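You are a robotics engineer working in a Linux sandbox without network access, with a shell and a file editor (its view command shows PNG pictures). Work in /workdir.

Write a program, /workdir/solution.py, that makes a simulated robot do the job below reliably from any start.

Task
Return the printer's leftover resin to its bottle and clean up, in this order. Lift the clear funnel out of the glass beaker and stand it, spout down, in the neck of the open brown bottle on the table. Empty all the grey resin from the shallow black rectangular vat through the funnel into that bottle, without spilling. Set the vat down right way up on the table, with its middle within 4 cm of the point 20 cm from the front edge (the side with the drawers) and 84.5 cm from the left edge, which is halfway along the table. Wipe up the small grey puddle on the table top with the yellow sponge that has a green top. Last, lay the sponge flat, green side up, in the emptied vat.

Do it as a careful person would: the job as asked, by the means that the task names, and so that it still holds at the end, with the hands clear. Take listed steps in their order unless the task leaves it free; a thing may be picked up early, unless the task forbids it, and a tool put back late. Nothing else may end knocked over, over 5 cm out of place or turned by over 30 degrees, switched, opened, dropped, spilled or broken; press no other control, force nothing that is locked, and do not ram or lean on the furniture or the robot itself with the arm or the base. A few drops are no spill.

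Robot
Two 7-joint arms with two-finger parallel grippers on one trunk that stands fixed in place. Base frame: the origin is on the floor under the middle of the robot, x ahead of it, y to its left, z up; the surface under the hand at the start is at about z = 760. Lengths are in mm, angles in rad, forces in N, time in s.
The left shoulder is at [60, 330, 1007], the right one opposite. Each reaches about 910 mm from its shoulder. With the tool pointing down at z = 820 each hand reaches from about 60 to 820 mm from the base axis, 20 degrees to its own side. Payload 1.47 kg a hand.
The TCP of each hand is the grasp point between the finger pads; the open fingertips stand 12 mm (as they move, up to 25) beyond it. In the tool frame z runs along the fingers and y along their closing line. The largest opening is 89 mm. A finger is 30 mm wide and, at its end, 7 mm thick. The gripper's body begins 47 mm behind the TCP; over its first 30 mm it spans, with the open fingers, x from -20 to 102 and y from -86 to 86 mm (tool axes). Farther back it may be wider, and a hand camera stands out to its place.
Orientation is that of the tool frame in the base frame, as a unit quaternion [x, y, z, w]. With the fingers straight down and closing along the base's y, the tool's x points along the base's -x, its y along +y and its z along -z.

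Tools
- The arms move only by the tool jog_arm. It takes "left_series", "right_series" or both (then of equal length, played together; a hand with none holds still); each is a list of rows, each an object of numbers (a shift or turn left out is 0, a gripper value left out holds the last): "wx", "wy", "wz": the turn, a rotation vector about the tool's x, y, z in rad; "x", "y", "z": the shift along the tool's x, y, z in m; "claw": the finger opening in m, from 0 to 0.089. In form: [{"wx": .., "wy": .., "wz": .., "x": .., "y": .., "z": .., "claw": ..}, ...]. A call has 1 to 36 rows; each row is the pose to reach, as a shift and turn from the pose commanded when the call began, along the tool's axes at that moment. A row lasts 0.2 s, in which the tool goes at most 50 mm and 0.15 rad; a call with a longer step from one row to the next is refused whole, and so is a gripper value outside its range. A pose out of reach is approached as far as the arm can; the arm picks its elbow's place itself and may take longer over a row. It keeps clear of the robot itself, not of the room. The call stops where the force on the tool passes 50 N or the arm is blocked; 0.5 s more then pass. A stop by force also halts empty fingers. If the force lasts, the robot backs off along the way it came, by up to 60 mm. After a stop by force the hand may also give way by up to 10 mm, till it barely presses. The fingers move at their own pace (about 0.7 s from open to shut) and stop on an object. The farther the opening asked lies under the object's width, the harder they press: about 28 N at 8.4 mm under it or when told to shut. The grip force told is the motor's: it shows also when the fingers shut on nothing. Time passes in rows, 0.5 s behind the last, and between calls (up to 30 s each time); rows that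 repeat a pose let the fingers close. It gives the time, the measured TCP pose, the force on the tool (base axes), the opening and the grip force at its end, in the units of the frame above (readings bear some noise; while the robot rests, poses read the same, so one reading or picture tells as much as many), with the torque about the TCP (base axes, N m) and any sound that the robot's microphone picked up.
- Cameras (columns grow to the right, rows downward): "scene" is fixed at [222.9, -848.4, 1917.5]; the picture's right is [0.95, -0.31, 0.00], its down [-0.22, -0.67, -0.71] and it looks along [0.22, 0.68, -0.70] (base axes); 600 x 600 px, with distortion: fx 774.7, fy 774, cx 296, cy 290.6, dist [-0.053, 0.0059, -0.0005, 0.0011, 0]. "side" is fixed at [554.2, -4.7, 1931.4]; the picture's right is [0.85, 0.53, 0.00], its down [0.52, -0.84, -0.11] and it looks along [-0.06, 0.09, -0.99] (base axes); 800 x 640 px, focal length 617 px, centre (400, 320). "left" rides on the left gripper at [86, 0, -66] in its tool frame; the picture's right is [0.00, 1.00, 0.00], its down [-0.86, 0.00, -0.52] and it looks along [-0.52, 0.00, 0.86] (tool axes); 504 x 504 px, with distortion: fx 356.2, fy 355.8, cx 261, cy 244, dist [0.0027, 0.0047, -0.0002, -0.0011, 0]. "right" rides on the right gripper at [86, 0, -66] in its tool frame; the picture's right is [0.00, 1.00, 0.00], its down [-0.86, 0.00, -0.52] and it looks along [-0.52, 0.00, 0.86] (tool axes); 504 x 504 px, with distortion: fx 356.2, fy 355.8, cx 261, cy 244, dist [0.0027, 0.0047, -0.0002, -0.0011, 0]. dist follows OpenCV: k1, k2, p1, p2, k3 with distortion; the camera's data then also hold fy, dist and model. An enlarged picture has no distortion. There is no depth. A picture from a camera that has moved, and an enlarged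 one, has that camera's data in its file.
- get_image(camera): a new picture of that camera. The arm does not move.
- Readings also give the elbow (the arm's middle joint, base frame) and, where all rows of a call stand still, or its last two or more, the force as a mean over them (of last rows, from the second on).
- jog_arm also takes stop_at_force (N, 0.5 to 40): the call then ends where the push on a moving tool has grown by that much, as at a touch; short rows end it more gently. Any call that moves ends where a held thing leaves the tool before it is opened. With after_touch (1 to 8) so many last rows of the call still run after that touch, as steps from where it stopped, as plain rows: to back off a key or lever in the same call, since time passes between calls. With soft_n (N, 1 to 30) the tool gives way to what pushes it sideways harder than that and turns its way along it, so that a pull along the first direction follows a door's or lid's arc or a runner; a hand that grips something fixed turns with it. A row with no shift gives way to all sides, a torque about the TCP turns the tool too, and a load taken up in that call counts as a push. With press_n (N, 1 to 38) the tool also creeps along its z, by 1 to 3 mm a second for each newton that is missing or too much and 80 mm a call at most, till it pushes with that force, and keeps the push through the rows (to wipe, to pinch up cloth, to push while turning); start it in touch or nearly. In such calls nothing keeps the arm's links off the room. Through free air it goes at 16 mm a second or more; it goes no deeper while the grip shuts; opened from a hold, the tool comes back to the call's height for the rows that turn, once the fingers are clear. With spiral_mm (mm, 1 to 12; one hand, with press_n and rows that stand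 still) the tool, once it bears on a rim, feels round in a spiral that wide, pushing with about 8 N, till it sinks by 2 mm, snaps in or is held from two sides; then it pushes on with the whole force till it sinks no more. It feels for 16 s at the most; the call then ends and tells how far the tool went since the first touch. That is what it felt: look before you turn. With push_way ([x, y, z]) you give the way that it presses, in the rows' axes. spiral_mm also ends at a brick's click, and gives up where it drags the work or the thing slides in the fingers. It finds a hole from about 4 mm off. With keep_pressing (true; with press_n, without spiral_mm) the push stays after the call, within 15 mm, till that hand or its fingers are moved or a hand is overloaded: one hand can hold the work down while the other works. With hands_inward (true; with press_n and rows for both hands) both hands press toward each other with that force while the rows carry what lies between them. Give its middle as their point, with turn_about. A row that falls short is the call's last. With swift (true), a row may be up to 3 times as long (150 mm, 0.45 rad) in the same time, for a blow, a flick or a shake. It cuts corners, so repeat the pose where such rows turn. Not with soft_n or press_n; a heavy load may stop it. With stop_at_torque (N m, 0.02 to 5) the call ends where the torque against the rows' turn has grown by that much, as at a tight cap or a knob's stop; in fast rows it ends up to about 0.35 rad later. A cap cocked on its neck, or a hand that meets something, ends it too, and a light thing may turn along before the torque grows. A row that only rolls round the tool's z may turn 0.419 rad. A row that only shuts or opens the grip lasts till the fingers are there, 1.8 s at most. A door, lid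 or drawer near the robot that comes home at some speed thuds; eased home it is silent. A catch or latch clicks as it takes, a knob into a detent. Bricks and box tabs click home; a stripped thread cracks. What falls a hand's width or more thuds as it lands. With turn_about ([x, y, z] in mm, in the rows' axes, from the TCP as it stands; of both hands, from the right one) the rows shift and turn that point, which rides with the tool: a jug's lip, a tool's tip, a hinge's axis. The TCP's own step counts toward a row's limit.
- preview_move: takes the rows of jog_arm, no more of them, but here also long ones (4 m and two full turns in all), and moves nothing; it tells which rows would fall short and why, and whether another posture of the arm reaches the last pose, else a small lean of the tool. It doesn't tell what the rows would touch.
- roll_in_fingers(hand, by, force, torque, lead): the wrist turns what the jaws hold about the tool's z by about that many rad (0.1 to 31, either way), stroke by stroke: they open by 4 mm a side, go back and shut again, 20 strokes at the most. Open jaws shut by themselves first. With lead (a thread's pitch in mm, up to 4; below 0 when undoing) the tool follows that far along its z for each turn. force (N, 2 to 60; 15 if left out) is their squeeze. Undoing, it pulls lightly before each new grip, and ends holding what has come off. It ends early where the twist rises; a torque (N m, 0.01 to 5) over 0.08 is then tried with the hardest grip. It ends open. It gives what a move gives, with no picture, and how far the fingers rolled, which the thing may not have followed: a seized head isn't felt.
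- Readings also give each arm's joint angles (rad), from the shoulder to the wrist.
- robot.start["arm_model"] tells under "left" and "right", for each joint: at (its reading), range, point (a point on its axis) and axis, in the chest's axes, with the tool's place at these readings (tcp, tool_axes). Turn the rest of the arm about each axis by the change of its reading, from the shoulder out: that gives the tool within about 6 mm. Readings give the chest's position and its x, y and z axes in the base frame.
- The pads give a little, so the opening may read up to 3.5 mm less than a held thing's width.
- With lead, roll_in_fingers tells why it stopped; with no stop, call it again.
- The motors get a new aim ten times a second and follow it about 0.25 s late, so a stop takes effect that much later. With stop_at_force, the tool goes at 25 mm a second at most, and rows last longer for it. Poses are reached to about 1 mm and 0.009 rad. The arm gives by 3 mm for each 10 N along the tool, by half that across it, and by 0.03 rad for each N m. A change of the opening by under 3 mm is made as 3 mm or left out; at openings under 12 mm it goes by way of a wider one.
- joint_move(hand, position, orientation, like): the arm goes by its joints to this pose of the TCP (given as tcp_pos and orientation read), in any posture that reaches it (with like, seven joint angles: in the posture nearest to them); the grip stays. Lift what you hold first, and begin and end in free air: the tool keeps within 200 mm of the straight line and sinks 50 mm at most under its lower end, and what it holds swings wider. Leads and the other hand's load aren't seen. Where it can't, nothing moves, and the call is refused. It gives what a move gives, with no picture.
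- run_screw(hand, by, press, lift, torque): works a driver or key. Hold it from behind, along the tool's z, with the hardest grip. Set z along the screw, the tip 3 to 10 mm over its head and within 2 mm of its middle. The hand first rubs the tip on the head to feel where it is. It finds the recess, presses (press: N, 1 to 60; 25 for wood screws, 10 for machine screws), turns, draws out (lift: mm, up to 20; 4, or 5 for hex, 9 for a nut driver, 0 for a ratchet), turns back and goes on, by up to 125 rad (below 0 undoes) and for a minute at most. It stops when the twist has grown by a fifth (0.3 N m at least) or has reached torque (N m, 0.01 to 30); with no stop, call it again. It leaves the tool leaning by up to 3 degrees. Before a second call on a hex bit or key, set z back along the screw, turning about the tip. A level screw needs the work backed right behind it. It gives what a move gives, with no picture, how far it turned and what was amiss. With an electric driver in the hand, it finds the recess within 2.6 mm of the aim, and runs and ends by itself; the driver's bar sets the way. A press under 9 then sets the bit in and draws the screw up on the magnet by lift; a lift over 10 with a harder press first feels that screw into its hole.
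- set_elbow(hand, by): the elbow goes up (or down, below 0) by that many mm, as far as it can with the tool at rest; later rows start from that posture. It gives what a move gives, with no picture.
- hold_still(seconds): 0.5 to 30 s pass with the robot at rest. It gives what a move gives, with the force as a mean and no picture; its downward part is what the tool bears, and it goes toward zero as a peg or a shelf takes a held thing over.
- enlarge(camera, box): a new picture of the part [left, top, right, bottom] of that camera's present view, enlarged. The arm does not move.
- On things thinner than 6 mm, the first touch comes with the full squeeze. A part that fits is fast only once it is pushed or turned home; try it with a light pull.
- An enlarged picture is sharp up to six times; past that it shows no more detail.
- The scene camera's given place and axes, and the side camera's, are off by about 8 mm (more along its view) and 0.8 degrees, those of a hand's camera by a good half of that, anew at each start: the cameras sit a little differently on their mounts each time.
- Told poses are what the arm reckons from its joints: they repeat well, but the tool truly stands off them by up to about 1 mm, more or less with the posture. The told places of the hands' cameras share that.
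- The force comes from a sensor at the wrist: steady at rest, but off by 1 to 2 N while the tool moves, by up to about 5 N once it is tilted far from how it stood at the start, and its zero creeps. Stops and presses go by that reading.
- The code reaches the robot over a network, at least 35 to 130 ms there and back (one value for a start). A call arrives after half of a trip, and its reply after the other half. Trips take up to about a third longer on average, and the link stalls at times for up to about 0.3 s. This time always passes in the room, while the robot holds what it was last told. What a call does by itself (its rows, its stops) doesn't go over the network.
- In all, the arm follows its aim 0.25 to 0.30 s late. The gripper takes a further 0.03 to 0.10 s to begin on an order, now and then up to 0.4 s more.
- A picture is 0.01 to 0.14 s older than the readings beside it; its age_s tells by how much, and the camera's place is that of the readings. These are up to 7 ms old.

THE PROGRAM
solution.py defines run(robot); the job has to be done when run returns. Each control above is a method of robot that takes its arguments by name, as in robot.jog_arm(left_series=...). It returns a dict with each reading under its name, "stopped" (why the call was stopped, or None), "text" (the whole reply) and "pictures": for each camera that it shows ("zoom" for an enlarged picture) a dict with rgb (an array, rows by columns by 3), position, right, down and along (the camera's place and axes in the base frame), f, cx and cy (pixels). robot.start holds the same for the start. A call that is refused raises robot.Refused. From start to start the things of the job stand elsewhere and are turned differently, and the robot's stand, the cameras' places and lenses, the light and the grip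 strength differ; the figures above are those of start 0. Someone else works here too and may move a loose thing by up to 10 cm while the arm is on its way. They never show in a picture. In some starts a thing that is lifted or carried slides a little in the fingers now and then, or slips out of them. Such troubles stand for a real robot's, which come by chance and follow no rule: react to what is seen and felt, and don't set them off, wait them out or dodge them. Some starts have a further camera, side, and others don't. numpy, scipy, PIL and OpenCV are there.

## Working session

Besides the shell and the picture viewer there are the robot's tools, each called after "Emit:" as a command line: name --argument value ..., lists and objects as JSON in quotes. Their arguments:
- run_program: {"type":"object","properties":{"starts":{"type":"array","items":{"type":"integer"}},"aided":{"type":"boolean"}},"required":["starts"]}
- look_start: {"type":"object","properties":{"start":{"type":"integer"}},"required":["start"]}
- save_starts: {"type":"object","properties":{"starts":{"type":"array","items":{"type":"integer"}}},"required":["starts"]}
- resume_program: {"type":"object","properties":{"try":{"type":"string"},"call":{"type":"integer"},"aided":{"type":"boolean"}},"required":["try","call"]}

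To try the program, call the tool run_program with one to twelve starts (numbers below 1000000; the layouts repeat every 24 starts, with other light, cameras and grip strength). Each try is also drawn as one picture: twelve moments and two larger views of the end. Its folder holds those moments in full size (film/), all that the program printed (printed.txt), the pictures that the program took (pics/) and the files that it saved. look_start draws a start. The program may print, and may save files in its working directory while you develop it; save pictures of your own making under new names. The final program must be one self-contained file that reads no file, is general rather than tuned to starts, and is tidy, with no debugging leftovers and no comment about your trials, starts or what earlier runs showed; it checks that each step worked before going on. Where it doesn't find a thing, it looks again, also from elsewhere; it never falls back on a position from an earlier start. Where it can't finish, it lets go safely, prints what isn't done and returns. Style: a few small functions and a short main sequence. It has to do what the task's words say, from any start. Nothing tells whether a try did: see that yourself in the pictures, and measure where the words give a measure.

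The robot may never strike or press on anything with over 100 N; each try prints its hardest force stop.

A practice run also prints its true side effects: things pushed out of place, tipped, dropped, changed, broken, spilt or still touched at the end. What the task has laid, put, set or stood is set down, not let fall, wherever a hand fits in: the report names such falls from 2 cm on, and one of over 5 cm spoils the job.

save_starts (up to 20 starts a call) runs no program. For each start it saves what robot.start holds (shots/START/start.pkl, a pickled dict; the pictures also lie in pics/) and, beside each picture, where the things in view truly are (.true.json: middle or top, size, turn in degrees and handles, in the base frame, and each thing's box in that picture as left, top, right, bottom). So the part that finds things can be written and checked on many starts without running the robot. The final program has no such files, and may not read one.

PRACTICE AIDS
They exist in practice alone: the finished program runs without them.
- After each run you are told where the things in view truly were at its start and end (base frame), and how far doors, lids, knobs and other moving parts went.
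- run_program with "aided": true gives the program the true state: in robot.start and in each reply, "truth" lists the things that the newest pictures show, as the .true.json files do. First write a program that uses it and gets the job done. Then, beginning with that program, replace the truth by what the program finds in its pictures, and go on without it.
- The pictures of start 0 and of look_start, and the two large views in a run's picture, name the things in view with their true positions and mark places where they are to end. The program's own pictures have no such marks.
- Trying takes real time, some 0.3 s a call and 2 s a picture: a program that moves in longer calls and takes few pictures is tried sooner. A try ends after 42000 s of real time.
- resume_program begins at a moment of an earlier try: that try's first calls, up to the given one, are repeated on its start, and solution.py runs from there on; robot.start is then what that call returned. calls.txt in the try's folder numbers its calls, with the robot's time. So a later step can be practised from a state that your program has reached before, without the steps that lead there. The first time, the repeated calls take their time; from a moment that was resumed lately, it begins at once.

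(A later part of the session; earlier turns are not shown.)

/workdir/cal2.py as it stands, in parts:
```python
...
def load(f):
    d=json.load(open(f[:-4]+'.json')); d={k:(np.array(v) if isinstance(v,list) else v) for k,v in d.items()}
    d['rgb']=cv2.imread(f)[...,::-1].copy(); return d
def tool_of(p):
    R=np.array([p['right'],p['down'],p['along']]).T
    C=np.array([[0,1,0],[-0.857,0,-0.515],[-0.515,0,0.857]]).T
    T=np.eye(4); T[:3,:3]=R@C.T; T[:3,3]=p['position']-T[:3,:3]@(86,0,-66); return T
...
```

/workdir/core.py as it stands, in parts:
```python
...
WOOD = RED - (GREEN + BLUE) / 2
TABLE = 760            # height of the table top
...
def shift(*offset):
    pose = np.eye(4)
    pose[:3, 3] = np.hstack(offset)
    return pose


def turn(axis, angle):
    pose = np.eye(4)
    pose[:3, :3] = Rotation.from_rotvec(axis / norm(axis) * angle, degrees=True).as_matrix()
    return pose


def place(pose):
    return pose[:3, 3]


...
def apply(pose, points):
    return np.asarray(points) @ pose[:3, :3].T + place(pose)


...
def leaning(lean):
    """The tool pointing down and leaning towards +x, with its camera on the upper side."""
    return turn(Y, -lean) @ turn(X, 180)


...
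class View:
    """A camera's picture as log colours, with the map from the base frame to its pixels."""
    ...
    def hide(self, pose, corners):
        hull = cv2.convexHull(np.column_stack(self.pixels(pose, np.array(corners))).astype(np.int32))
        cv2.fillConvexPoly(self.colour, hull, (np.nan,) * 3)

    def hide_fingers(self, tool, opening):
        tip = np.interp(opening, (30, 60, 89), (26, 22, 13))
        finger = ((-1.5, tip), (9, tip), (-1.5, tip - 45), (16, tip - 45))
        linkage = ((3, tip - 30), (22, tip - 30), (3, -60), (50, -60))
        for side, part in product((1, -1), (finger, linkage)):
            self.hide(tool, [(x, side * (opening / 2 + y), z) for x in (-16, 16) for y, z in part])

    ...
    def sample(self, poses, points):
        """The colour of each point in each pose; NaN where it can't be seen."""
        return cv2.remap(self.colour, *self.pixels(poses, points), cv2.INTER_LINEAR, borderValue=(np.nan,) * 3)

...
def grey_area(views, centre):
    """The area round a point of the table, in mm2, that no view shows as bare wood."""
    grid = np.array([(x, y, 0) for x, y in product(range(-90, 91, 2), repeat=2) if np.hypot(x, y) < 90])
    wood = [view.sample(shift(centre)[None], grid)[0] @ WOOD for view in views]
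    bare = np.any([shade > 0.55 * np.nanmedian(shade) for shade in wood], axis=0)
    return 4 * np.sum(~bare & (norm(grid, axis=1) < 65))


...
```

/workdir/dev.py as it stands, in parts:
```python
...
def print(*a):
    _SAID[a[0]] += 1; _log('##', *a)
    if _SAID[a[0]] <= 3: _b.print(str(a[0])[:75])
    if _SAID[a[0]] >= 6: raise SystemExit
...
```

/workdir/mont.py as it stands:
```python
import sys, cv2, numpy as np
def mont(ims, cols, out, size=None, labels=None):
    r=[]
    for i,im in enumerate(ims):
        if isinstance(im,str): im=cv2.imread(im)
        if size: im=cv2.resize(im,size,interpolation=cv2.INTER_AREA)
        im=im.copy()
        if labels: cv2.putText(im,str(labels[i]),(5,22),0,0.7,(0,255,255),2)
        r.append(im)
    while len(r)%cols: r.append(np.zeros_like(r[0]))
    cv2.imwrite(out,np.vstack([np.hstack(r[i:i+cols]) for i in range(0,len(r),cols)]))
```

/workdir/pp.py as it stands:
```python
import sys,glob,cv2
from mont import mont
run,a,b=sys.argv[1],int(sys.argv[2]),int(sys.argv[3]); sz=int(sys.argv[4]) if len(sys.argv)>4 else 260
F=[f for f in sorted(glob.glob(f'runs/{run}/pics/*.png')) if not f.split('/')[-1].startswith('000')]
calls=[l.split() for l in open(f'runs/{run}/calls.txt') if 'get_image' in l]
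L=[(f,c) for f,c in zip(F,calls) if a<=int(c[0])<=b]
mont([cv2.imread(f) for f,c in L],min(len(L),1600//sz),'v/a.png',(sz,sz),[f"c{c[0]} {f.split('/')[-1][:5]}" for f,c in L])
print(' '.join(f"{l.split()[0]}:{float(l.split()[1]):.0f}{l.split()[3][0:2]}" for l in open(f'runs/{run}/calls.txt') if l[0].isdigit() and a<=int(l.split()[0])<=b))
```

Emit:
run_program --starts '[156,157,158,159,160,161,162,163,164,165,166,167]'

```text
start 156: the program ran to its end; ended at 369 s after 113 calls; force stops 0; side effects: none; picture: runs/030_start156/film.png
truly, at the start (base frame, mm): funnel middle [540.0, 295.0, 831.0], turned -90.0 degrees; resin bottle top [723.0, 147.0, 764.0], turned 178.0 degrees; resin vat middle [568.0, -179.0, 773.0], turned -21.0 degrees; grey resin bottle middle [723.0, 147.0, 844.0], turned 178.0 degrees; table top top [682.0, -87.0, 760.0], turned -90.0 degrees; sponge middle [424.0, 322.0, 776.0]; vat top [568.0, -179.0, 764.0], turned -21.0 degrees
truly, at the end (base frame, mm): funnel middle [721.0, 142.0, 934.0], turned -106.0 degrees; resin vat middle [484.0, -88.0, 773.0], turned -22.0 degrees; grey resin bottle middle [723.0, 147.0, 844.0], turned 178.0 degrees; table top top [682.0, -87.0, 760.0], turned -90.0 degrees; sponge middle [482.0, -90.0, 778.0]; vat top [484.0, -88.0, 764.0], turned -22.0 degrees; wash tub lid middle [615.0, -362.0, 852.0], turned -90.0 degrees; lab beaker middle [539.0, 301.0, 807.0], turned -91.0 degrees
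truly, parts that move: spray trigger turns from 0 (shut) to 26 (open) degrees: -0 at the start, -0 to -0 on the way, -0 at the end; left table drawer slides from 0 (shut) to 330 (open) mm: 0 at the start, 0 to 0 on the way, 0 at the end; printer clean button slides from 0 (shut) to 2 (open) mm: -0 at the start, -0 to -0 on the way, -0 at the end; printer print button slides from 0 (shut) to 2 (open) mm: -0 at the start, -0 to -0 on the way, -0 at the end; printer power switch slides from 0 (shut) to 9 (open) mm: -0 at the start, -0 to -0 on the way, -0 at the end; middle table drawer slides from 0 (shut) to 330 (open) mm: 0 at the start, 0 to 0 on the way, 0 at the end; lamp swing arm turns from 0 (shut) to 80 (open) degrees: 80 at the start, 80 to 80 on the way, 80 at the end
Done.

start 157: the program ran to its end; ended at 366 s after 115 calls; force stops 0; side effects: none; picture: runs/030_start157/film.png
truly, at the start (base frame, mm): funnel middle [540.0, 245.0, 831.0], turned -90.0 degrees; resin vat middle [533.0, -231.0, 773.0], turned -3.0 degrees; grey resin bottle middle [785.0, -86.0, 844.0], turned -59.0 degrees; table top top [682.0, -137.0, 760.0], turned -90.0 degrees; sponge middle [406.0, 213.0, 776.0]; vat top [533.0, -231.0, 764.0], turned -3.0 degrees
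truly, at the end (base frame, mm): funnel middle [784.0, -90.0, 934.0], turned -108.0 degrees; resin vat middle [484.0, -142.0, 773.0], turned -24.0 degrees; grey resin bottle middle [785.0, -86.0, 844.0], turned -59.0 degrees; table top top [682.0, -137.0, 760.0], turned -90.0 degrees; sponge middle [487.0, -145.0, 778.0]; vat top [484.0, -142.0, 764.0], turned -24.0 degrees; wash tub lid middle [615.0, -412.0, 852.0], turned -90.0 degrees
truly, parts that move: easel back leg turns from 0 (shut) to 34 (open) degrees: -0 at the start, -0 to -0 on the way, -0 at the end; spray trigger turns from 0 (shut) to 26 (open) degrees: -0 at the start, -0 to -0 on the way, -0 at the end; lamp swing arm turns from 0 (shut) to 80 (open) degrees: 80 at the start, 80 to 80 on the way, 80 at the end; right vat clamp turns from 0 (shut) to 90 (open) degrees: 0 at the start, 0 to 0 on the way, 0 at the end; printer power switch slides from 0 (shut) to 9 (open) mm: -0 at the start, -0 to -0 on the way, -0 at the end; printer print button slides from 0 (shut) to 2 (open) mm: -0 at the start, -0 to -0 on the way, -0 at the end
Done.

start 158: the program ran to its end; ended at 356 s after 111 calls; force stops 0; side effects: none; picture: runs/030_start158/film.png
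truly, at the start (base frame, mm): funnel middle [540.0, 245.0, 831.0], turned -90.0 degrees; resin vat middle [531.0, -209.0, 773.0], turned -149.0 degrees; grey resin bottle middle [723.0, 97.0, 844.0], turned 178.0 degrees; table top top [682.0, -137.0, 760.0], turned -90.0 degrees; sponge middle [618.0, 131.0, 776.0]; vat top [531.0, -209.0, 764.0], turned -149.0 degrees
truly, at the end (base frame, mm): funnel middle [722.0, 92.0, 934.0], turned -97.0 degrees; resin vat middle [483.0, -139.0, 773.0], turned 156.0 degrees; grey resin bottle middle [723.0, 97.0, 844.0], turned 178.0 degrees; table top top [682.0, -137.0, 760.0], turned -90.0 degrees; sponge middle [486.0, -140.0, 778.0]; vat top [483.0, -139.0, 764.0], turned 156.0 degrees; wash tub lid middle [615.0, -412.0, 852.0], turned -90.0 degrees
truly, parts that move: left table drawer slides from 0 (shut) to 330 (open) mm: 0 at the start, 0 to 0 on the way, 0 at the end; easel back leg turns from 0 (shut) to 34 (open) degrees: -0 at the start, -0 to -0 on the way, -0 at the end; right vat clamp turns from 0 (shut) to 90 (open) degrees: 0 at the start, 0 to 0 on the way, 0 at the end; printer power switch slides from 0 (shut) to 9 (open) mm: -0 at the start, -0 to -0 on the way, -0 at the end; printer print button slides from 0 (shut) to 2 (open) mm: -0 at the start, -0 to -0 on the way, -0 at the end; printer clean button slides from 0 (shut) to 2 (open) mm: -0 at the start, -0 to -0 on the way, -0 at the end; middle table drawer slides from 0 (shut) to 330 (open) mm: 0 at the start, 0 to 0 on the way, 0 at the end; spray trigger turns from 0 (shut) to 26 (open) degrees: -0 at the start, -0 to -0 on the way, -0 at the end
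Done.

start 159: the program ran to its end; ended at 368 s after 111 calls; force stops 0; side effects: none; picture: runs/030_start159/film.png
truly, at the start (base frame, mm): funnel middle [490.0, 245.0, 831.0], turned -90.0 degrees; resin vat middle [514.0, -204.0, 773.0], turned -90.0 degrees; grey resin bottle middle [555.0, 129.0, 844.0], turned -74.0 degrees; table top top [632.0, -137.0, 760.0], turned -90.0 degrees; sponge middle [319.0, 186.0, 776.0]; vat top [514.0, -204.0, 764.0], turned -90.0 degrees
truly, at the end (base frame, mm): funnel middle [554.0, 125.0, 933.0], turned -103.0 degrees; resin vat middle [434.0, -135.0, 773.0], turned -26.0 degrees; grey resin bottle middle [555.0, 129.0, 844.0], turned -73.0 degrees; table top top [632.0, -137.0, 760.0], turned -90.0 degrees; sponge middle [431.0, -135.0, 778.0]; vat top [434.0, -135.0, 764.0], turned -26.0 degrees; wash tub lid middle [565.0, -412.0, 852.0], turned -90.0 degrees; alcohol wash tub middle [565.0, -412.0, 802.0], turned -90.0 degrees; lab beaker middle [488.0, 252.0, 807.0], turned -90.0 degrees
truly, parts that move: spray trigger turns from 0 (shut) to 26 (open) degrees: -0 at the start, -0 to -0 on the way, -0 at the end; lamp swing arm turns from 0 (shut) to 80 (open) degrees: 80 at the start, 80 to 80 on the way, 80 at the end; easel back leg turns from 0 (shut) to 34 (open) degrees: -0 at the start, -0 to -0 on the way, -0 at the end; printer up button slides from 0 (shut) to 2 (open) mm: -0 at the start, -0 to -0 on the way, -0 at the end; printer home button slides from 0 (shut) to 2 (open) mm: -0 at the start, -0 to -0 on the way, -0 at the end; printer clean button slides from 0 (shut) to 2 (open) mm: -0 at the start, -0 to -0 on the way, -0 at the end; printer power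 switch slides from 0 (shut) to 9 (open) mm: -0 at the start, -0 to -0 on the way, -0 at the end; right vat clamp turns from 0 (shut) to 90 (open) degrees: 0 at the start, 0 to 0 on the way, 0 at the end
Done.

start 160: the program ran to its end; ended at 367 s after 111 calls; force stops 0; side effects: none; picture: runs/030_start160/film.png
truly, at the start (base frame, mm): funnel middle [490.0, 245.0, 831.0], turned -90.0 degrees; resin vat middle [515.0, -204.0, 773.0], turned 108.0 degrees; grey resin bottle middle [572.0, 145.0, 844.0], turned 93.0 degrees; table top top [632.0, -137.0, 760.0], turned -90.0 degrees; sponge middle [328.0, 227.0, 776.0]; vat top [515.0, -204.0, 764.0], turned 108.0 degrees
truly, at the end (base frame, mm): funnel middle [571.0, 141.0, 934.0], turned -98.0 degrees; resin vat middle [435.0, -140.0, 773.0], turned 154.0 degrees; grey resin bottle middle [572.0, 145.0, 844.0], turned 93.0 degrees; table top top [632.0, -137.0, 760.0], turned -90.0 degrees; sponge middle [433.0, -140.0, 778.0]; vat top [435.0, -140.0, 764.0], turned 154.0 degrees; wash tub lid middle [565.0, -412.0, 852.0], turned -90.0 degrees; alcohol wash tub middle [565.0, -412.0, 802.0], turned -90.0 degrees; lab beaker middle [490.0, 250.0, 807.0], turned -95.0 degrees; printed plaque middle [653.0, 541.0, 844.0], turned -121.0 degrees
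truly, parts that move: spray trigger turns from 0 (shut) to 26 (open) degrees: -0 at the start, -0 to -0 on the way, -0 at the end; lamp swing arm turns from 0 (shut) to 80 (open) degrees: 80 at the start, 80 to 80 on the way, 80 at the end; left table drawer slides from 0 (shut) to 330 (open) mm: 0 at the start, 0 to 0 on the way, 0 at the end; easel back leg turns from 0 (shut) to 34 (open) degrees: -0 at the start, -0 to -0 on the way, -0 at the end; right vat clamp turns from 0 (shut) to 90 (open) degrees: 0 at the start, 0 to 0 on the way, 0 at the end; printer power switch slides from 0 (shut) to 9 (open) mm: -0 at the start, -0 to -0 on the way, -0 at the end; printer print button slides from 0 (shut) to 2 (open) mm: -0 at the start, -0 to -0 on the way, -0 at the end; printer clean button slides from 0 (shut) to 2 (open) mm: -0 at the start, -0 to -0 on the way, -0 at the end
Done.

start 161: the program ran to its end; ended at 541 s after 157 calls; force stops 0; side effects: none; picture: runs/030_start161/film.png
truly, at the start (base frame, mm): funnel middle [490.0, 245.0, 831.0], turned -90.0 degrees; resin vat middle [513.0, -183.0, 773.0], turned 175.0 degrees; grey resin bottle middle [669.0, 134.0, 844.0], turned -180.0 degrees; table top top [632.0, -137.0, 760.0], turned -90.0 degrees; sponge middle [556.0, 140.0, 776.0]; vat top [513.0, -183.0, 764.0], turned 175.0 degrees
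truly, at the end (base frame, mm): funnel middle [668.0, 129.0, 934.0], turned -98.0 degrees; resin vat middle [431.0, -144.0, 773.0], turned 155.0 degrees; grey resin bottle middle [669.0, 134.0, 844.0], turned -180.0 degrees; table top top [632.0, -137.0, 760.0], turned -90.0 degrees; sponge middle [425.0, -140.0, 778.0]; vat top [431.0, -144.0, 764.0], turned 155.0 degrees; wash tub lid middle [565.0, -412.0, 852.0], turned -90.0 degrees; alcohol wash tub middle [565.0, -412.0, 802.0], turned -90.0 degrees; lab beaker middle [488.0, 251.0, 807.0], turned -90.0 degrees; printed plaque middle [653.0, 541.0, 844.0], turned -121.0 degrees
truly, parts that move: lamp swing arm turns from 0 (shut) to 80 (open) degrees: 80 at the start, 80 to 80 on the way, 80 at the end; printer print button slides from 0 (shut) to 2 (open) mm: -0 at the start, -0 to -0 on the way, -0 at the end; printer power switch slides from 0 (shut) to 9 (open) mm: -0 at the start, -0 to -0 on the way, -0 at the end; printer carriage slides from -88 (shut) to 55 (open) mm: -0 at the start, -0 to -0 on the way, -0 at the end; lamp button slides from 0 (shut) to 2 (open) mm: -0 at the start, -0 to -0 on the way, -0 at the end; printer clean button slides from 0 (shut) to 2 (open) mm: -0 at the start, -0 to -0 on the way, -0 at the end; printer home button slides from 0 (shut) to 2 (open) mm: -0 at the start, -0 to -0 on the way, -0 at the end; left vat clamp turns from 0 (shut) to 90 (open) degrees: 0 at the start, 0 to 0 on the way, 0 at the end
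Looking again: stopped in row 10 (left hand): the held thing left the tool; the commanded pose is now the measured one
Looking again: the vat is not to be seen where it should be
Done.

start 162: the program ran to its end; ended at 352 s after 111 calls; force stops 0; side effects: none; picture: runs/030_start162/film.png
truly, at the start (base frame, mm): funnel middle [490.0, 245.0, 831.0], turned -90.0 degrees; resin vat middle [490.0, -244.0, 773.0], turned -172.0 degrees; grey resin bottle middle [614.0, 154.0, 844.0], turned 155.0 degrees; table top top [632.0, -137.0, 760.0], turned -90.0 degrees; sponge middle [302.0, 246.0, 776.0]; vat top [490.0, -244.0, 764.0], turned -172.0 degrees
truly, at the end (base frame, mm): funnel middle [613.0, 150.0, 934.0], turned -102.0 degrees; resin vat middle [433.0, -145.0, 773.0], turned 154.0 degrees; grey resin bottle middle [614.0, 154.0, 844.0], turned 155.0 degrees; table top top [632.0, -137.0, 760.0], turned -90.0 degrees; sponge middle [434.0, -147.0, 778.0]; vat top [433.0, -145.0, 764.0], turned 154.0 degrees; wash tub lid middle [565.0, -412.0, 852.0], turned -90.0 degrees; alcohol wash tub middle [565.0, -412.0, 802.0], turned -90.0 degrees; lab beaker middle [491.0, 251.0, 807.0], turned -93.0 degrees
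truly, parts that move: spray trigger turns from 0 (shut) to 26 (open) degrees: -0 at the start, -0 to -0 on the way, -0 at the end; lamp swing arm turns from 0 (shut) to 80 (open) degrees: 80 at the start, 80 to 80 on the way, 80 at the end; printer clean button slides from 0 (shut) to 2 (open) mm: -0 at the start, -0 to -0 on the way, -0 at the end; printer print button slides from 0 (shut) to 2 (open) mm: -0 at the start, -0 to -0 on the way, -0 at the end; printer power switch slides from 0 (shut) to 9 (open) mm: -0 at the start, -0 to -0 on the way, -0 at the end
Done.

start 163: the program ran to its end; ended at 616 s after 200 calls; force stops 0; side effects: none; picture: runs/030_start163/film.png
truly, at the start (base frame, mm): funnel middle [540.0, 195.0, 831.0], turned -90.0 degrees; resin vat middle [575.0, -270.0, 773.0], turned 92.0 degrees; grey resin bottle middle [723.0, 47.0, 844.0], turned 178.0 degrees; table top top [682.0, -187.0, 760.0], turned -90.0 degrees; sponge middle [570.0, 80.0, 776.0]; vat top [575.0, -270.0, 764.0], turned 92.0 degrees
truly, at the end (base frame, mm): funnel middle [723.0, 42.0, 933.0], turned -93.0 degrees; resin vat middle [484.0, -183.0, 773.0], turned 155.0 degrees; grey resin bottle middle [723.0, 47.0, 844.0], turned 178.0 degrees; table top top [682.0, -187.0, 760.0], turned -90.0 degrees; sponge middle [486.0, -186.0, 778.0]; vat top [484.0, -183.0, 764.0], turned 155.0 degrees; wash tub lid middle [615.0, -462.0, 852.0], turned -90.0 degrees
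truly, parts that move: easel back leg turns from 0 (shut) to 34 (open) degrees: -0 at the start, -0 to -0 on the way, -0 at the end; printer power switch slides from 0 (shut) to 9 (open) mm: -0 at the start, -0 to -0 on the way, -0 at the end; printer print button slides from 0 (shut) to 2 (open) mm: -0 at the start, -0 to -0 on the way, -0 at the end; printer clean button slides from 0 (shut) to 2 (open) mm: -0 at the start, -0 to -0 on the way, -0 at the end; spray trigger turns from 0 (shut) to 26 (open) degrees: -0 at the start, -0 to -0 on the way, -0 at the end; lamp swing arm turns from 0 (shut) to 80 (open) degrees: 80 at the start, 80 to 80 on the way, 80 at the end; printer home button slides from 0 (shut) to 2 (open) mm: -0 at the start, -0 to -0 on the way, -0 at the end; right vat clamp turns from 0 (shut) to 90 (open) degrees: 0 at the start, 0 to 0 on the way, 0 at the end
Done.

start 164: the program ran to its end; ended at 392 s after 121 calls; force stops 0; side effects: none; picture: runs/030_start164/film.png
truly, at the start (base frame, mm): funnel middle [490.0, 195.0, 831.0], turned -90.0 degrees; resin vat middle [468.0, -203.0, 773.0], turned 101.0 degrees; grey resin bottle middle [641.0, 80.0, 844.0], turned 162.0 degrees; table top top [632.0, -187.0, 760.0], turned -90.0 degrees; sponge middle [520.0, 80.0, 776.0]; vat top [468.0, -203.0, 764.0], turned 101.0 degrees
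truly, at the end (base frame, mm): funnel middle [641.0, 75.0, 934.0], turned -95.0 degrees; resin vat middle [432.0, -197.0, 773.0], turned 153.0 degrees; grey resin bottle middle [641.0, 80.0, 844.0], turned 162.0 degrees; table top top [632.0, -187.0, 760.0], turned -90.0 degrees; sponge middle [435.0, -197.0, 778.0]; vat top [432.0, -197.0, 764.0], turned 153.0 degrees; wash tub lid middle [565.0, -462.0, 852.0], turned -90.0 degrees; alcohol wash tub middle [565.0, -462.0, 802.0], turned -90.0 degrees; spray trigger middle [671.0, -416.0, 924.0], turned to -0.0 degrees (shut 0.0, open 26.0); printed plaque middle [653.0, 491.0, 844.0], turned -121.0 degrees
truly, parts that move: spray trigger turns from 0 (shut) to 26 (open) degrees: -0 at the start, -0 to -0 on the way, -0 at the end; right vat clamp turns from 0 (shut) to 90 (open) degrees: 0 at the start, 0 to 0 on the way, 0 at the end; left table drawer slides from 0 (shut) to 330 (open) mm: 0 at the start, 0 to 0 on the way, 0 at the end; easel back leg turns from 0 (shut) to 34 (open) degrees: -0 at the start, -0 to -0 on the way, -0 at the end; printer power switch slides from 0 (shut) to 9 (open) mm: -0 at the start, -0 to -0 on the way, -0 at the end; printer print button slides from 0 (shut) to 2 (open) mm: -0 at the start, -0 to -0 on the way, -0 at the end; printer clean button slides from 0 (shut) to 2 (open) mm: -0 at the start, -0 to -0 on the way, -0 at the end; lamp swing arm turns from 0 (shut) to 80 (open) degrees: 80 at the start, 80 to 80 on the way, 80 at the end
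Done.

start 165: the program ran to its end; ended at 482 s after 144 calls; force stops 0; side effects: none; picture: runs/030_start165/film.png
truly, at the start (base frame, mm): funnel middle [440.0, 245.0, 831.0], turned -90.0 degrees; resin vat middle [490.0, -208.0, 773.0], turned 93.0 degrees; grey resin bottle middle [609.0, 155.0, 844.0], turned 71.0 degrees; table top top [582.0, -137.0, 760.0], turned -90.0 degrees; sponge middle [470.0, 130.0, 776.0]; vat top [490.0, -208.0, 764.0], turned 93.0 degrees
truly, at the end (base frame, mm): funnel middle [609.0, 150.0, 934.0], turned -92.0 degrees; resin vat middle [382.0, -151.0, 773.0], turned 153.0 degrees; grey resin bottle middle [609.0, 155.0, 844.0], turned 71.0 degrees; table top top [582.0, -137.0, 760.0], turned -90.0 degrees; sponge middle [384.0, -151.0, 778.0]; vat top [382.0, -151.0, 764.0], turned 153.0 degrees; wash tub lid middle [515.0, -412.0, 852.0], turned -90.0 degrees; alcohol wash tub middle [515.0, -412.0, 802.0], turned -90.0 degrees; printed plaque middle [603.0, 541.0, 844.0], turned -121.0 degrees; spray trigger middle [621.0, -366.0, 924.0], turned to -0.0 degrees (shut 0.0, open 26.0); small easel middle [602.0, 542.0, 821.0], turned -121.0 degrees; lab beaker middle [439.0, 252.0, 807.0], turned -90.0 degrees; clean paper towel middle [535.0, -628.0, 760.0], its own corners [[436.0, -526.0, 760.0], [444.0, -736.0, 760.0], [633.0, -730.0, 760.0], [626.0, -520.0, 760.0]], 100% lying open; easel back leg middle [636.0, 521.0, 819.0], turned to -0.0 degrees (shut 0.0, open 34.0)
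truly, parts that move: easel back leg turns from 0 (shut) to 34 (open) degrees: -0 at the start, -0 to -0 on the way, -0 at the end; spray trigger turns from 0 (shut) to 26 (open) degrees: -0 at the start, -0 to -0 on the way, -0 at the end; right vat clamp turns from 0 (shut) to 90 (open) degrees: 0 at the start, 0 to 0 on the way, 0 at the end; printer carriage slides from -88 (shut) to 55 (open) mm: -0 at the start, -0 to -0 on the way, -0 at the end; printer power switch slides from 0 (shut) to 9 (open) mm: -0 at the start, -0 to -0 on the way, -0 at the end; lamp swing arm turns from 0 (shut) to 80 (open) degrees: 80 at the start, 80 to 80 on the way, 80 at the end; printer print button slides from 0 (shut) to 2 (open) mm: -0 at the start, -0 to -0 on the way, -0 at the end; printer clean button slides from 0 (shut) to 2 (open) mm: -0 at the start, -0 to -0 on the way, -0 at the end
Looking again: the vat has slid in the fingers
Done.

start 166: the program ran to its end; ended at 368 s after 114 calls; force stops 0; side effects: none; picture: runs/030_start166/film.png
truly, at the start (base frame, mm): funnel middle [490.0, 296.0, 831.0], turned -90.0 degrees; resin vat middle [482.0, -147.0, 773.0], turned 12.0 degrees; grey resin bottle middle [632.0, 188.0, 844.0], turned -22.0 degrees; table top top [633.0, -86.0, 760.0], turned -90.0 degrees; sponge middle [340.0, 293.0, 776.0]; vat top [482.0, -147.0, 764.0], turned 12.0 degrees
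truly, at the end (base frame, mm): funnel middle [631.0, 184.0, 934.0], turned -98.0 degrees; resin vat middle [434.0, -86.0, 773.0], turned -24.0 degrees; grey resin bottle middle [632.0, 188.0, 844.0], turned -22.0 degrees; table top top [633.0, -86.0, 760.0], turned -90.0 degrees; sponge middle [434.0, -83.0, 778.0]; vat top [434.0, -86.0, 764.0], turned -24.0 degrees; wash tub lid middle [565.0, -362.0, 852.0], turned -90.0 degrees; lab beaker middle [489.0, 302.0, 807.0], turned -90.0 degrees; alcohol wash tub middle [565.0, -362.0, 802.0], turned -90.0 degrees
truly, parts that move: lamp swing arm turns from 0 (shut) to 80 (open) degrees: 80 at the start, 80 to 80 on the way, 80 at the end; easel back leg turns from 0 (shut) to 34 (open) degrees: -0 at the start, -0 to -0 on the way, -0 at the end; right vat clamp turns from 0 (shut) to 90 (open) degrees: 0 at the start, 0 to 0 on the way, 0 at the end; printer power switch slides from 0 (shut) to 9 (open) mm: -0 at the start, -0 to -0 on the way, -0 at the end; printer print button slides from 0 (shut) to 2 (open) mm: -0 at the start, -0 to -0 on the way, -0 at the end; printer clean button slides from 0 (shut) to 2 (open) mm: -0 at the start, -0 to -0 on the way, -0 at the end; spray trigger turns from 0 (shut) to 26 (open) degrees: -0 at the start, -0 to -0 on the way, -0 at the end
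Done.

start 167: the program ran to its end; ended at 485 s after 142 calls; force stops 0; side effects: none; picture: runs/030_start167/film.png
truly, at the start (base frame, mm): funnel middle [490.0, 296.0, 831.0], turned -90.0 degrees; resin bottle top [689.0, 209.0, 764.0], turned -98.0 degrees; resin vat middle [545.0, -132.0, 773.0], turned -162.0 degrees; grey resin bottle middle [689.0, 209.0, 844.0], turned -98.0 degrees; table top top [633.0, -86.0, 760.0], turned -90.0 degrees; sponge middle [570.0, 198.0, 776.0]; vat top [545.0, -132.0, 764.0], turned -162.0 degrees
truly, at the end (base frame, mm): funnel middle [688.0, 205.0, 933.0], turned -97.0 degrees; resin bottle top [689.0, 209.0, 764.0], turned -98.0 degrees; resin vat middle [435.0, -92.0, 773.0], turned 157.0 degrees; grey resin bottle middle [689.0, 209.0, 844.0], turned -98.0 degrees; table top top [633.0, -86.0, 760.0], turned -90.0 degrees; sponge middle [436.0, -89.0, 778.0]; vat top [435.0, -92.0, 764.0], turned 157.0 degrees; wash tub lid middle [565.0, -362.0, 852.0], turned -90.0 degrees; lab beaker middle [488.0, 301.0, 807.0], turned -90.0 degrees; alcohol wash tub middle [565.0, -362.0, 802.0], turned -90.0 degrees
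truly, parts that move: spray trigger turns from 0 (shut) to 26 (open) degrees: -0 at the start, -0 to -0 on the way, -0 at the end; lamp swing arm turns from 0 (shut) to 80 (open) degrees: 80 at the start, 80 to 80 on the way, 80 at the end; easel back leg turns from 0 (shut) to 34 (open) degrees: -0 at the start, -0 to -0 on the way, -0 at the end; right vat clamp turns from 0 (shut) to 90 (open) degrees: 0 at the start, 0 to 0 on the way, 0 at the end; printer power switch slides from 0 (shut) to 9 (open) mm: -0 at the start, -0 to -0 on the way, -0 at the end; printer print button slides from 0 (shut) to 2 (open) mm: -0 at the start, -0 to -0 on the way, -0 at the end; printer carriage slides from -88 (shut) to 55 (open) mm: -0 at the start, -0 to -0 on the way, -0 at the end; printer clean button slides from 0 (shut) to 2 (open) mm: -0 at the start, -0 to -0 on the way, -0 at the end
Looking again: stopped in row 9 (left hand): the held thing left the tool; the commanded pose is now the measured one
Done.
```

```bash
cd /workdir; cmp core.py solution.py && echo same; ls runs/030_start163 runs/030_start163/film; python pp.py 030_start163 80 200 200
```

```text
same
runs/030_start163:
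calls.txt
film
film.png
pics
printed.txt
solution.py

runs/030_start163/film:
00_0s.png
01_31s.png
02_79s.png
03_111s.png
04_133s.png
05_173s.png
06_217s.png
07_276s.png
08_335s.png
09_427s.png
10_509s.png
11_616s.png
80:281jo 81:282jo 82:284jo 83:286jo 84:288jo 85:288ge 86:294jo 87:294ge 88:300jo 89:300ge 90:305jo 91:305ge 92:307jo 93:313jo 94:316jo 95:320jo 96:328jo 97:336jo 98:340jo 99:345jo 100:345ge 101:348jo 102:348ge 103:350jo 104:350ge 105:353jo 106:353ge 107:357jo 108:360jo 109:364jo 110:365jo 111:367jo 112:369jo 113:371jo 114:371ge 115:376jo 116:376ge 117:382jo 118:382ge 119:387jo 120:387ge 121:389jo 122:391jo 123:394jo 124:397jo 125:405jo 126:413jo 127:418jo 128:422jo 129:422ge 130:425jo 131:425ge 132:427jo 133:427ge 134:430jo 135:430ge 136:434jo 137:438jo 138:441jo 139:443jo 140:445jo 141:446jo 142:449jo 143:449ge 144:453jo 145:453ge 146:460jo 147:460ge 148:464jo 149:464ge 150:466jo 151:468jo 152:471jo 153:475jo 154:482jo 155:490jo 156:495jo 157:500jo 158:500ge 159:503jo 160:504ge 161:505jo 162:506ge 163:509jo 164:509ge 165:513jo 166:516jo 167:520jo 168:522jo 169:524jo 170:525jo 171:527jo 172:527ge 173:534jo 174:540jo 175:540ge 176:547jo 177:547ge 178:552jo 179:552ge 180:554jo 181:557jo 182:560jo 183:563jo 184:571jo 185:579jo 186:584jo 187:588jo 188:588ge 189:591jo 190:591ge 191:596jo 192:599jo 193:603jo 194:604jo 195:606jo 196:608jo 197:610jo 198:610ge 199:611ge 200:616jo
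```

View /workdir/v/a.png

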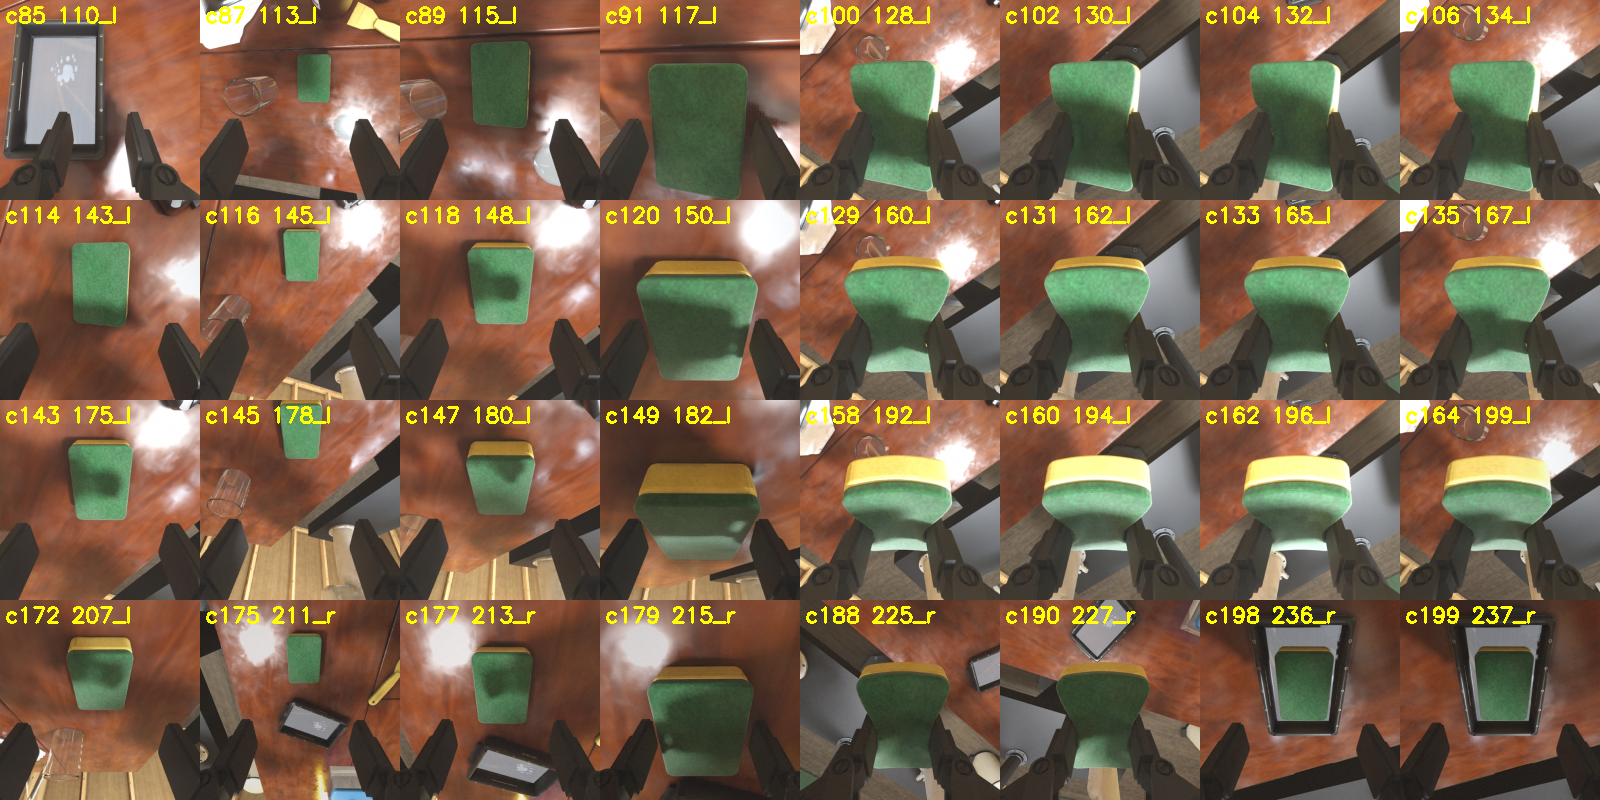

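View /workdir/runs/030_start161/film.png

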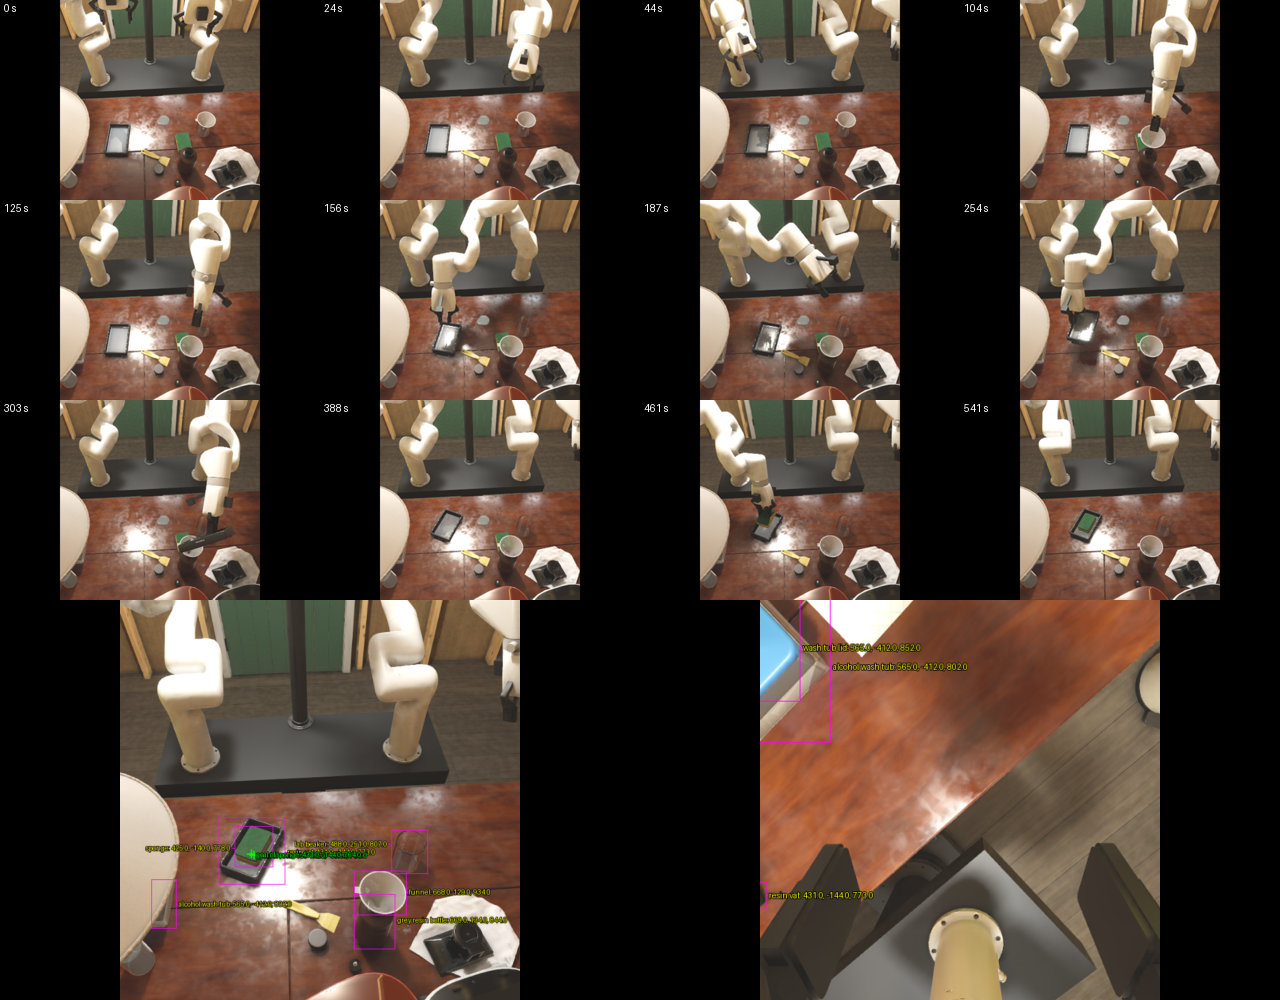

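```bash
cd /workdir && sed -n 1,25p cal2.py; python pp.py 030_start161 100 160 200
```

```text
import sys,glob,json
from core import *
np.set_printoptions(precision=1,suppress=True)
def load(f):
    d=json.load(open(f[:-4]+'.json')); d={k:(np.array(v) if isinstance(v,list) else v) for k,v in d.items()}
    d['rgb']=cv2.imread(f)[...,::-1].copy(); return d
def tool_of(p):
    R=np.array([p['right'],p['down'],p['along']]).T
    C=np.array([[0,1,0],[-0.857,0,-0.515],[-0.515,0,0.857]]).T
    T=np.eye(4); T[:3,:3]=R@C.T; T[:3,3]=p['position']-T[:3,:3]@(86,0,-66); return T
if __name__=='__main__':
  for s in sys.argv[1:]:
    F=sorted(glob.glob(f'runs/{s}/pics/*.png'))
    F=[f for f in F if 0<int(f.split('/')[-1][:3])<22]
    for f in F:
        p=load(f); T=tool_of(p)
        P,q=fit(FINGERS,[View(p)],T,(18,18,18,0,0,0),8000)
        print(f[5:],place(inv(P)@T),'q%.2f'%q)
100:338ho 101:338ge 102:345ho 103:345ge 104:353jo 105:361jo 106:366jo 107:369jo 108:373jo 109:374jo 110:376jo 111:378jo 112:380jo 113:380ge 114:388jo 115:396jo 116:397jo 117:397ge 118:404jo 119:404ge 120:408jo 121:409ge 122:411jo 123:418jo 124:421jo 125:425jo 126:433jo 127:441jo 128:446jo 129:450jo 130:450ge 131:453jo 132:453ge 133:461jo 134:464jo 135:467jo 136:469jo 137:471jo 138:472jo 139:474jo 140:474ge 141:475ge 142:484jo 143:485jo 144:490jo 145:490ge 146:492jo 147:492ge 148:496jo 149:496ge 150:499jo 151:503jo 152:504ge 153:506jo 154:506ge 155:510jo 156:510ge 157:541jo
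```

View /workdir/v/a.png

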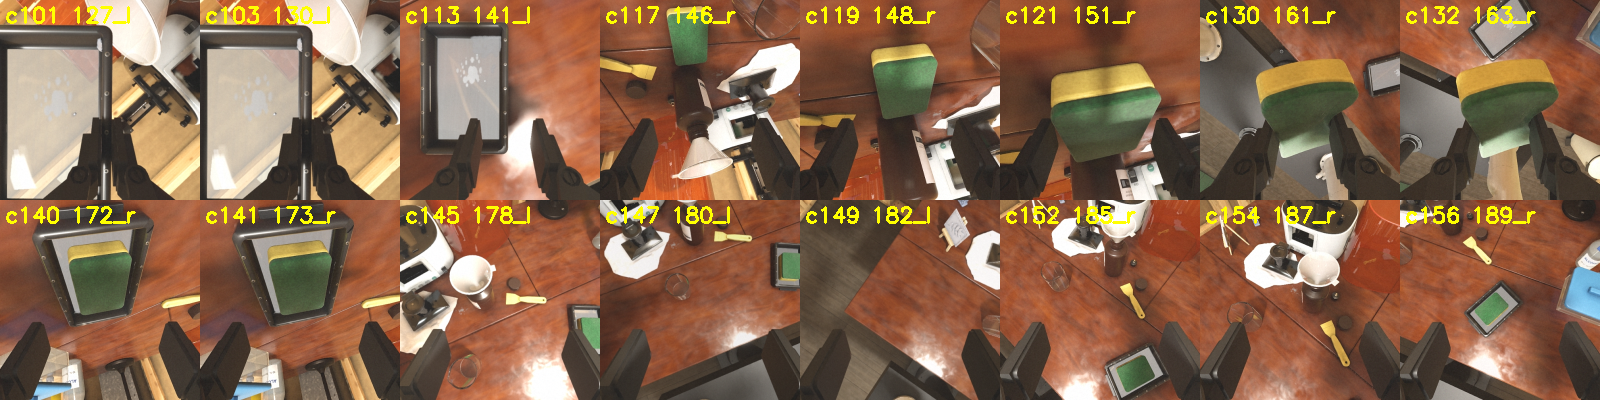

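```bash
cd /workdir && cat > wv.py <<'EOF'
from core import *
from cal2 import load, tool_of
import glob
p0=load(sorted(glob.glob('runs/030_start163/pics/128_left.png'))[0])
C=np.array([[0,1,0],[-0.857,0,-0.515],[-0.515,0,0.857]]).T
def view(T,grip):
    p=dict(p0); R=T[:3,:3]@C; p.update(right=R[:,0],down=R[:,1],along=R[:,2],position=apply(T,(86,0,-66)))
    v=View(p); v.hide_fingers(T,43); v.hide(T@inv(grip),list(product((-50,50),(-35,35),(-3,35)))); return v
grid=np.array([(x,y,0) for x,y in product(range(-64,65,4),repeat=2) if np.hypot(x,y)<65])
G={(l,c):shift((14+15*np.sin(np.radians(abs(l)))-abs(c)/4)*Z)@turn(X,c)@leaning(l)@shift(-25*Z) for l in (-20,0,20,45) for c in (0,12,-12)}
for aside in ((-40,-130),(-100,130),(-40,130),(-100,-130),(-45,0),(-30,170),(-30,200),(0,200),(30,200),(60,220),(-60,0),(-70,0)):
    T=leaning(10)@shift(*aside,-380)
    print(aside,[int(100*np.isfinite(view(T,g).sample(np.eye(4)[None],grid)[0,:,0]).mean()) for g in G.values()])
EOF
python wv.py; python pp.py 030_start163 100 106 400 >/dev/null
```

```text
(-40, -130) [100, 100, 100, 100, 100, 100, 100, 100, 100, 100, 100, 100]
(-100, 130) [59, 59, 59, 59, 59, 59, 59, 59, 59, 59, 59, 59]
(-40, 130) [100, 100, 100, 100, 100, 100, 100, 100, 100, 100, 100, 100]
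(-100, -130) [59, 59, 59, 59, 59, 59, 59, 59, 59, 59, 59, 59]
(-45, 0) [100, 100, 100, 100, 100, 100, 100, 100, 100, 100, 100, 100]
(-30, 170) [100, 100, 100, 100, 100, 100, 100, 100, 100, 100, 100, 100]
(-30, 200) [100, 100, 100, 100, 100, 100, 100, 100, 100, 100, 100, 100]
(0, 200) [100, 100, 100, 100, 100, 100, 100, 100, 100, 100, 100, 100]
(30, 200) [96, 98, 99, 99, 99, 99, 99, 98, 99, 100, 100, 100]
(60, 220) [93, 97, 93, 96, 91, 96, 97, 96, 99, 100, 100, 100]
(-60, 0) [93, 93, 93, 93, 93, 93, 93, 93, 93, 93, 93, 93]
(-70, 0) [88, 88, 88, 88, 88, 88, 88, 88, 88, 88, 88, 88]
```

View /workdir/v/a.png

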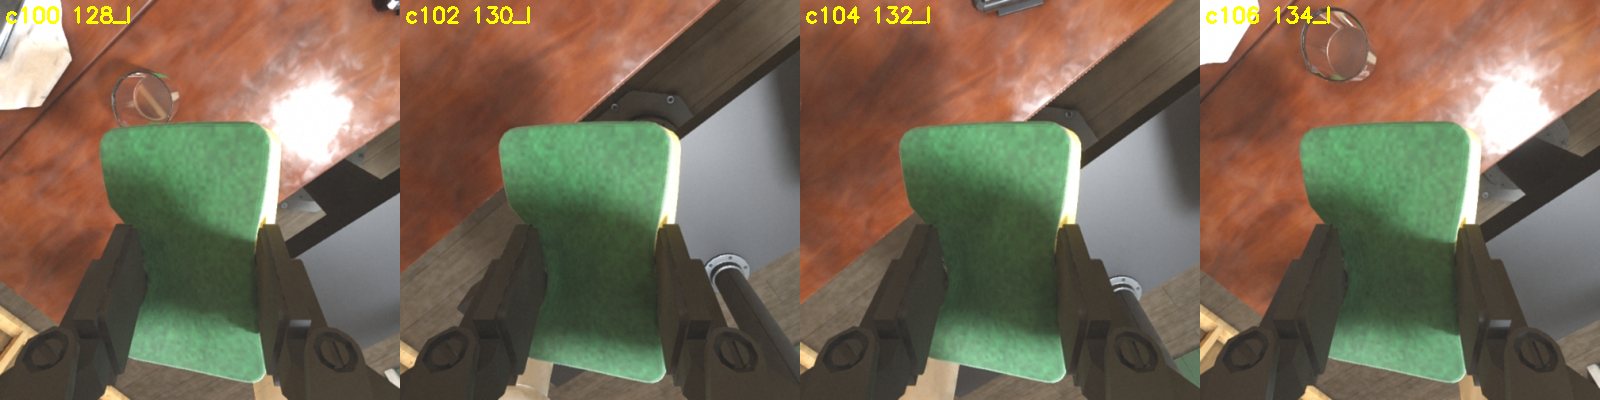

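```bash
cd /workdir && cat > wv2.py <<'EOF'
from core import *
from cal2 import load, tool_of
import sys,glob
run=sys.argv[1]; ns=eval(sys.argv[2])
P=[load(glob.glob(f'runs/{run}/pics/{n:03d}_*.png')[0]) for n in ns]
asides=((-40,-130),(-100,130),(-40,130),(-100,-130))
for p,a in zip(P,asides): print(np.round(place(tool_of(p))), np.round(apply(tool_of(p),(-a[0],-a[1],380))))
c=apply(tool_of(P[0]),(40,130,380)); c[2]=TABLE
grip=shift(16*Z)@turn(X,12)@leaning(20)@shift(-25*Z)
V=[];ims=[]
g=np.array([(x,y,0) for x,y in product(range(-90,91,1),repeat=2)])
for p in P:
    T=tool_of(p); v=View(p); v.hide_fingers(T,43); v.hide(T@inv(grip),list(product((-50,50),(-35,35),(-3,35)))); V.append(v)
    s=v.sample(shift(c)[None],g)[0]
    print(grey_area(V,c),grey_area([v],c),np.nanmedian(s@WOOD))
    ims.append(np.nan_to_num(np.exp(s)-10).reshape(181,181,3)[::-1,::-1])
cv2.imwrite('v/a.png',cv2.resize(np.hstack(ims),None,fx=2,fy=2)[...,::-1])
EOF
python wv2.py 030_start163 '[128,130,132,134]'
```

```text
[ 461.  171. 1127.] [460.   6. 759.]
[ 251.    6. 1117.] [461.   3. 761.]
[ 297.  -31. 1127.] [461.   4. 760.]
[ 416.  208. 1118.] [461.   4. 760.]
2824 2824 0.35791313648223877
0 4876 0.6063028573989868
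0 0 0.5773344039916992
0 5396 0.4226961135864258[ WARN:0@0.664] global loadsave.cpp:1063 imwrite_ Unsupported depth image for selected encoder is fallbacked to CV_8U.
```

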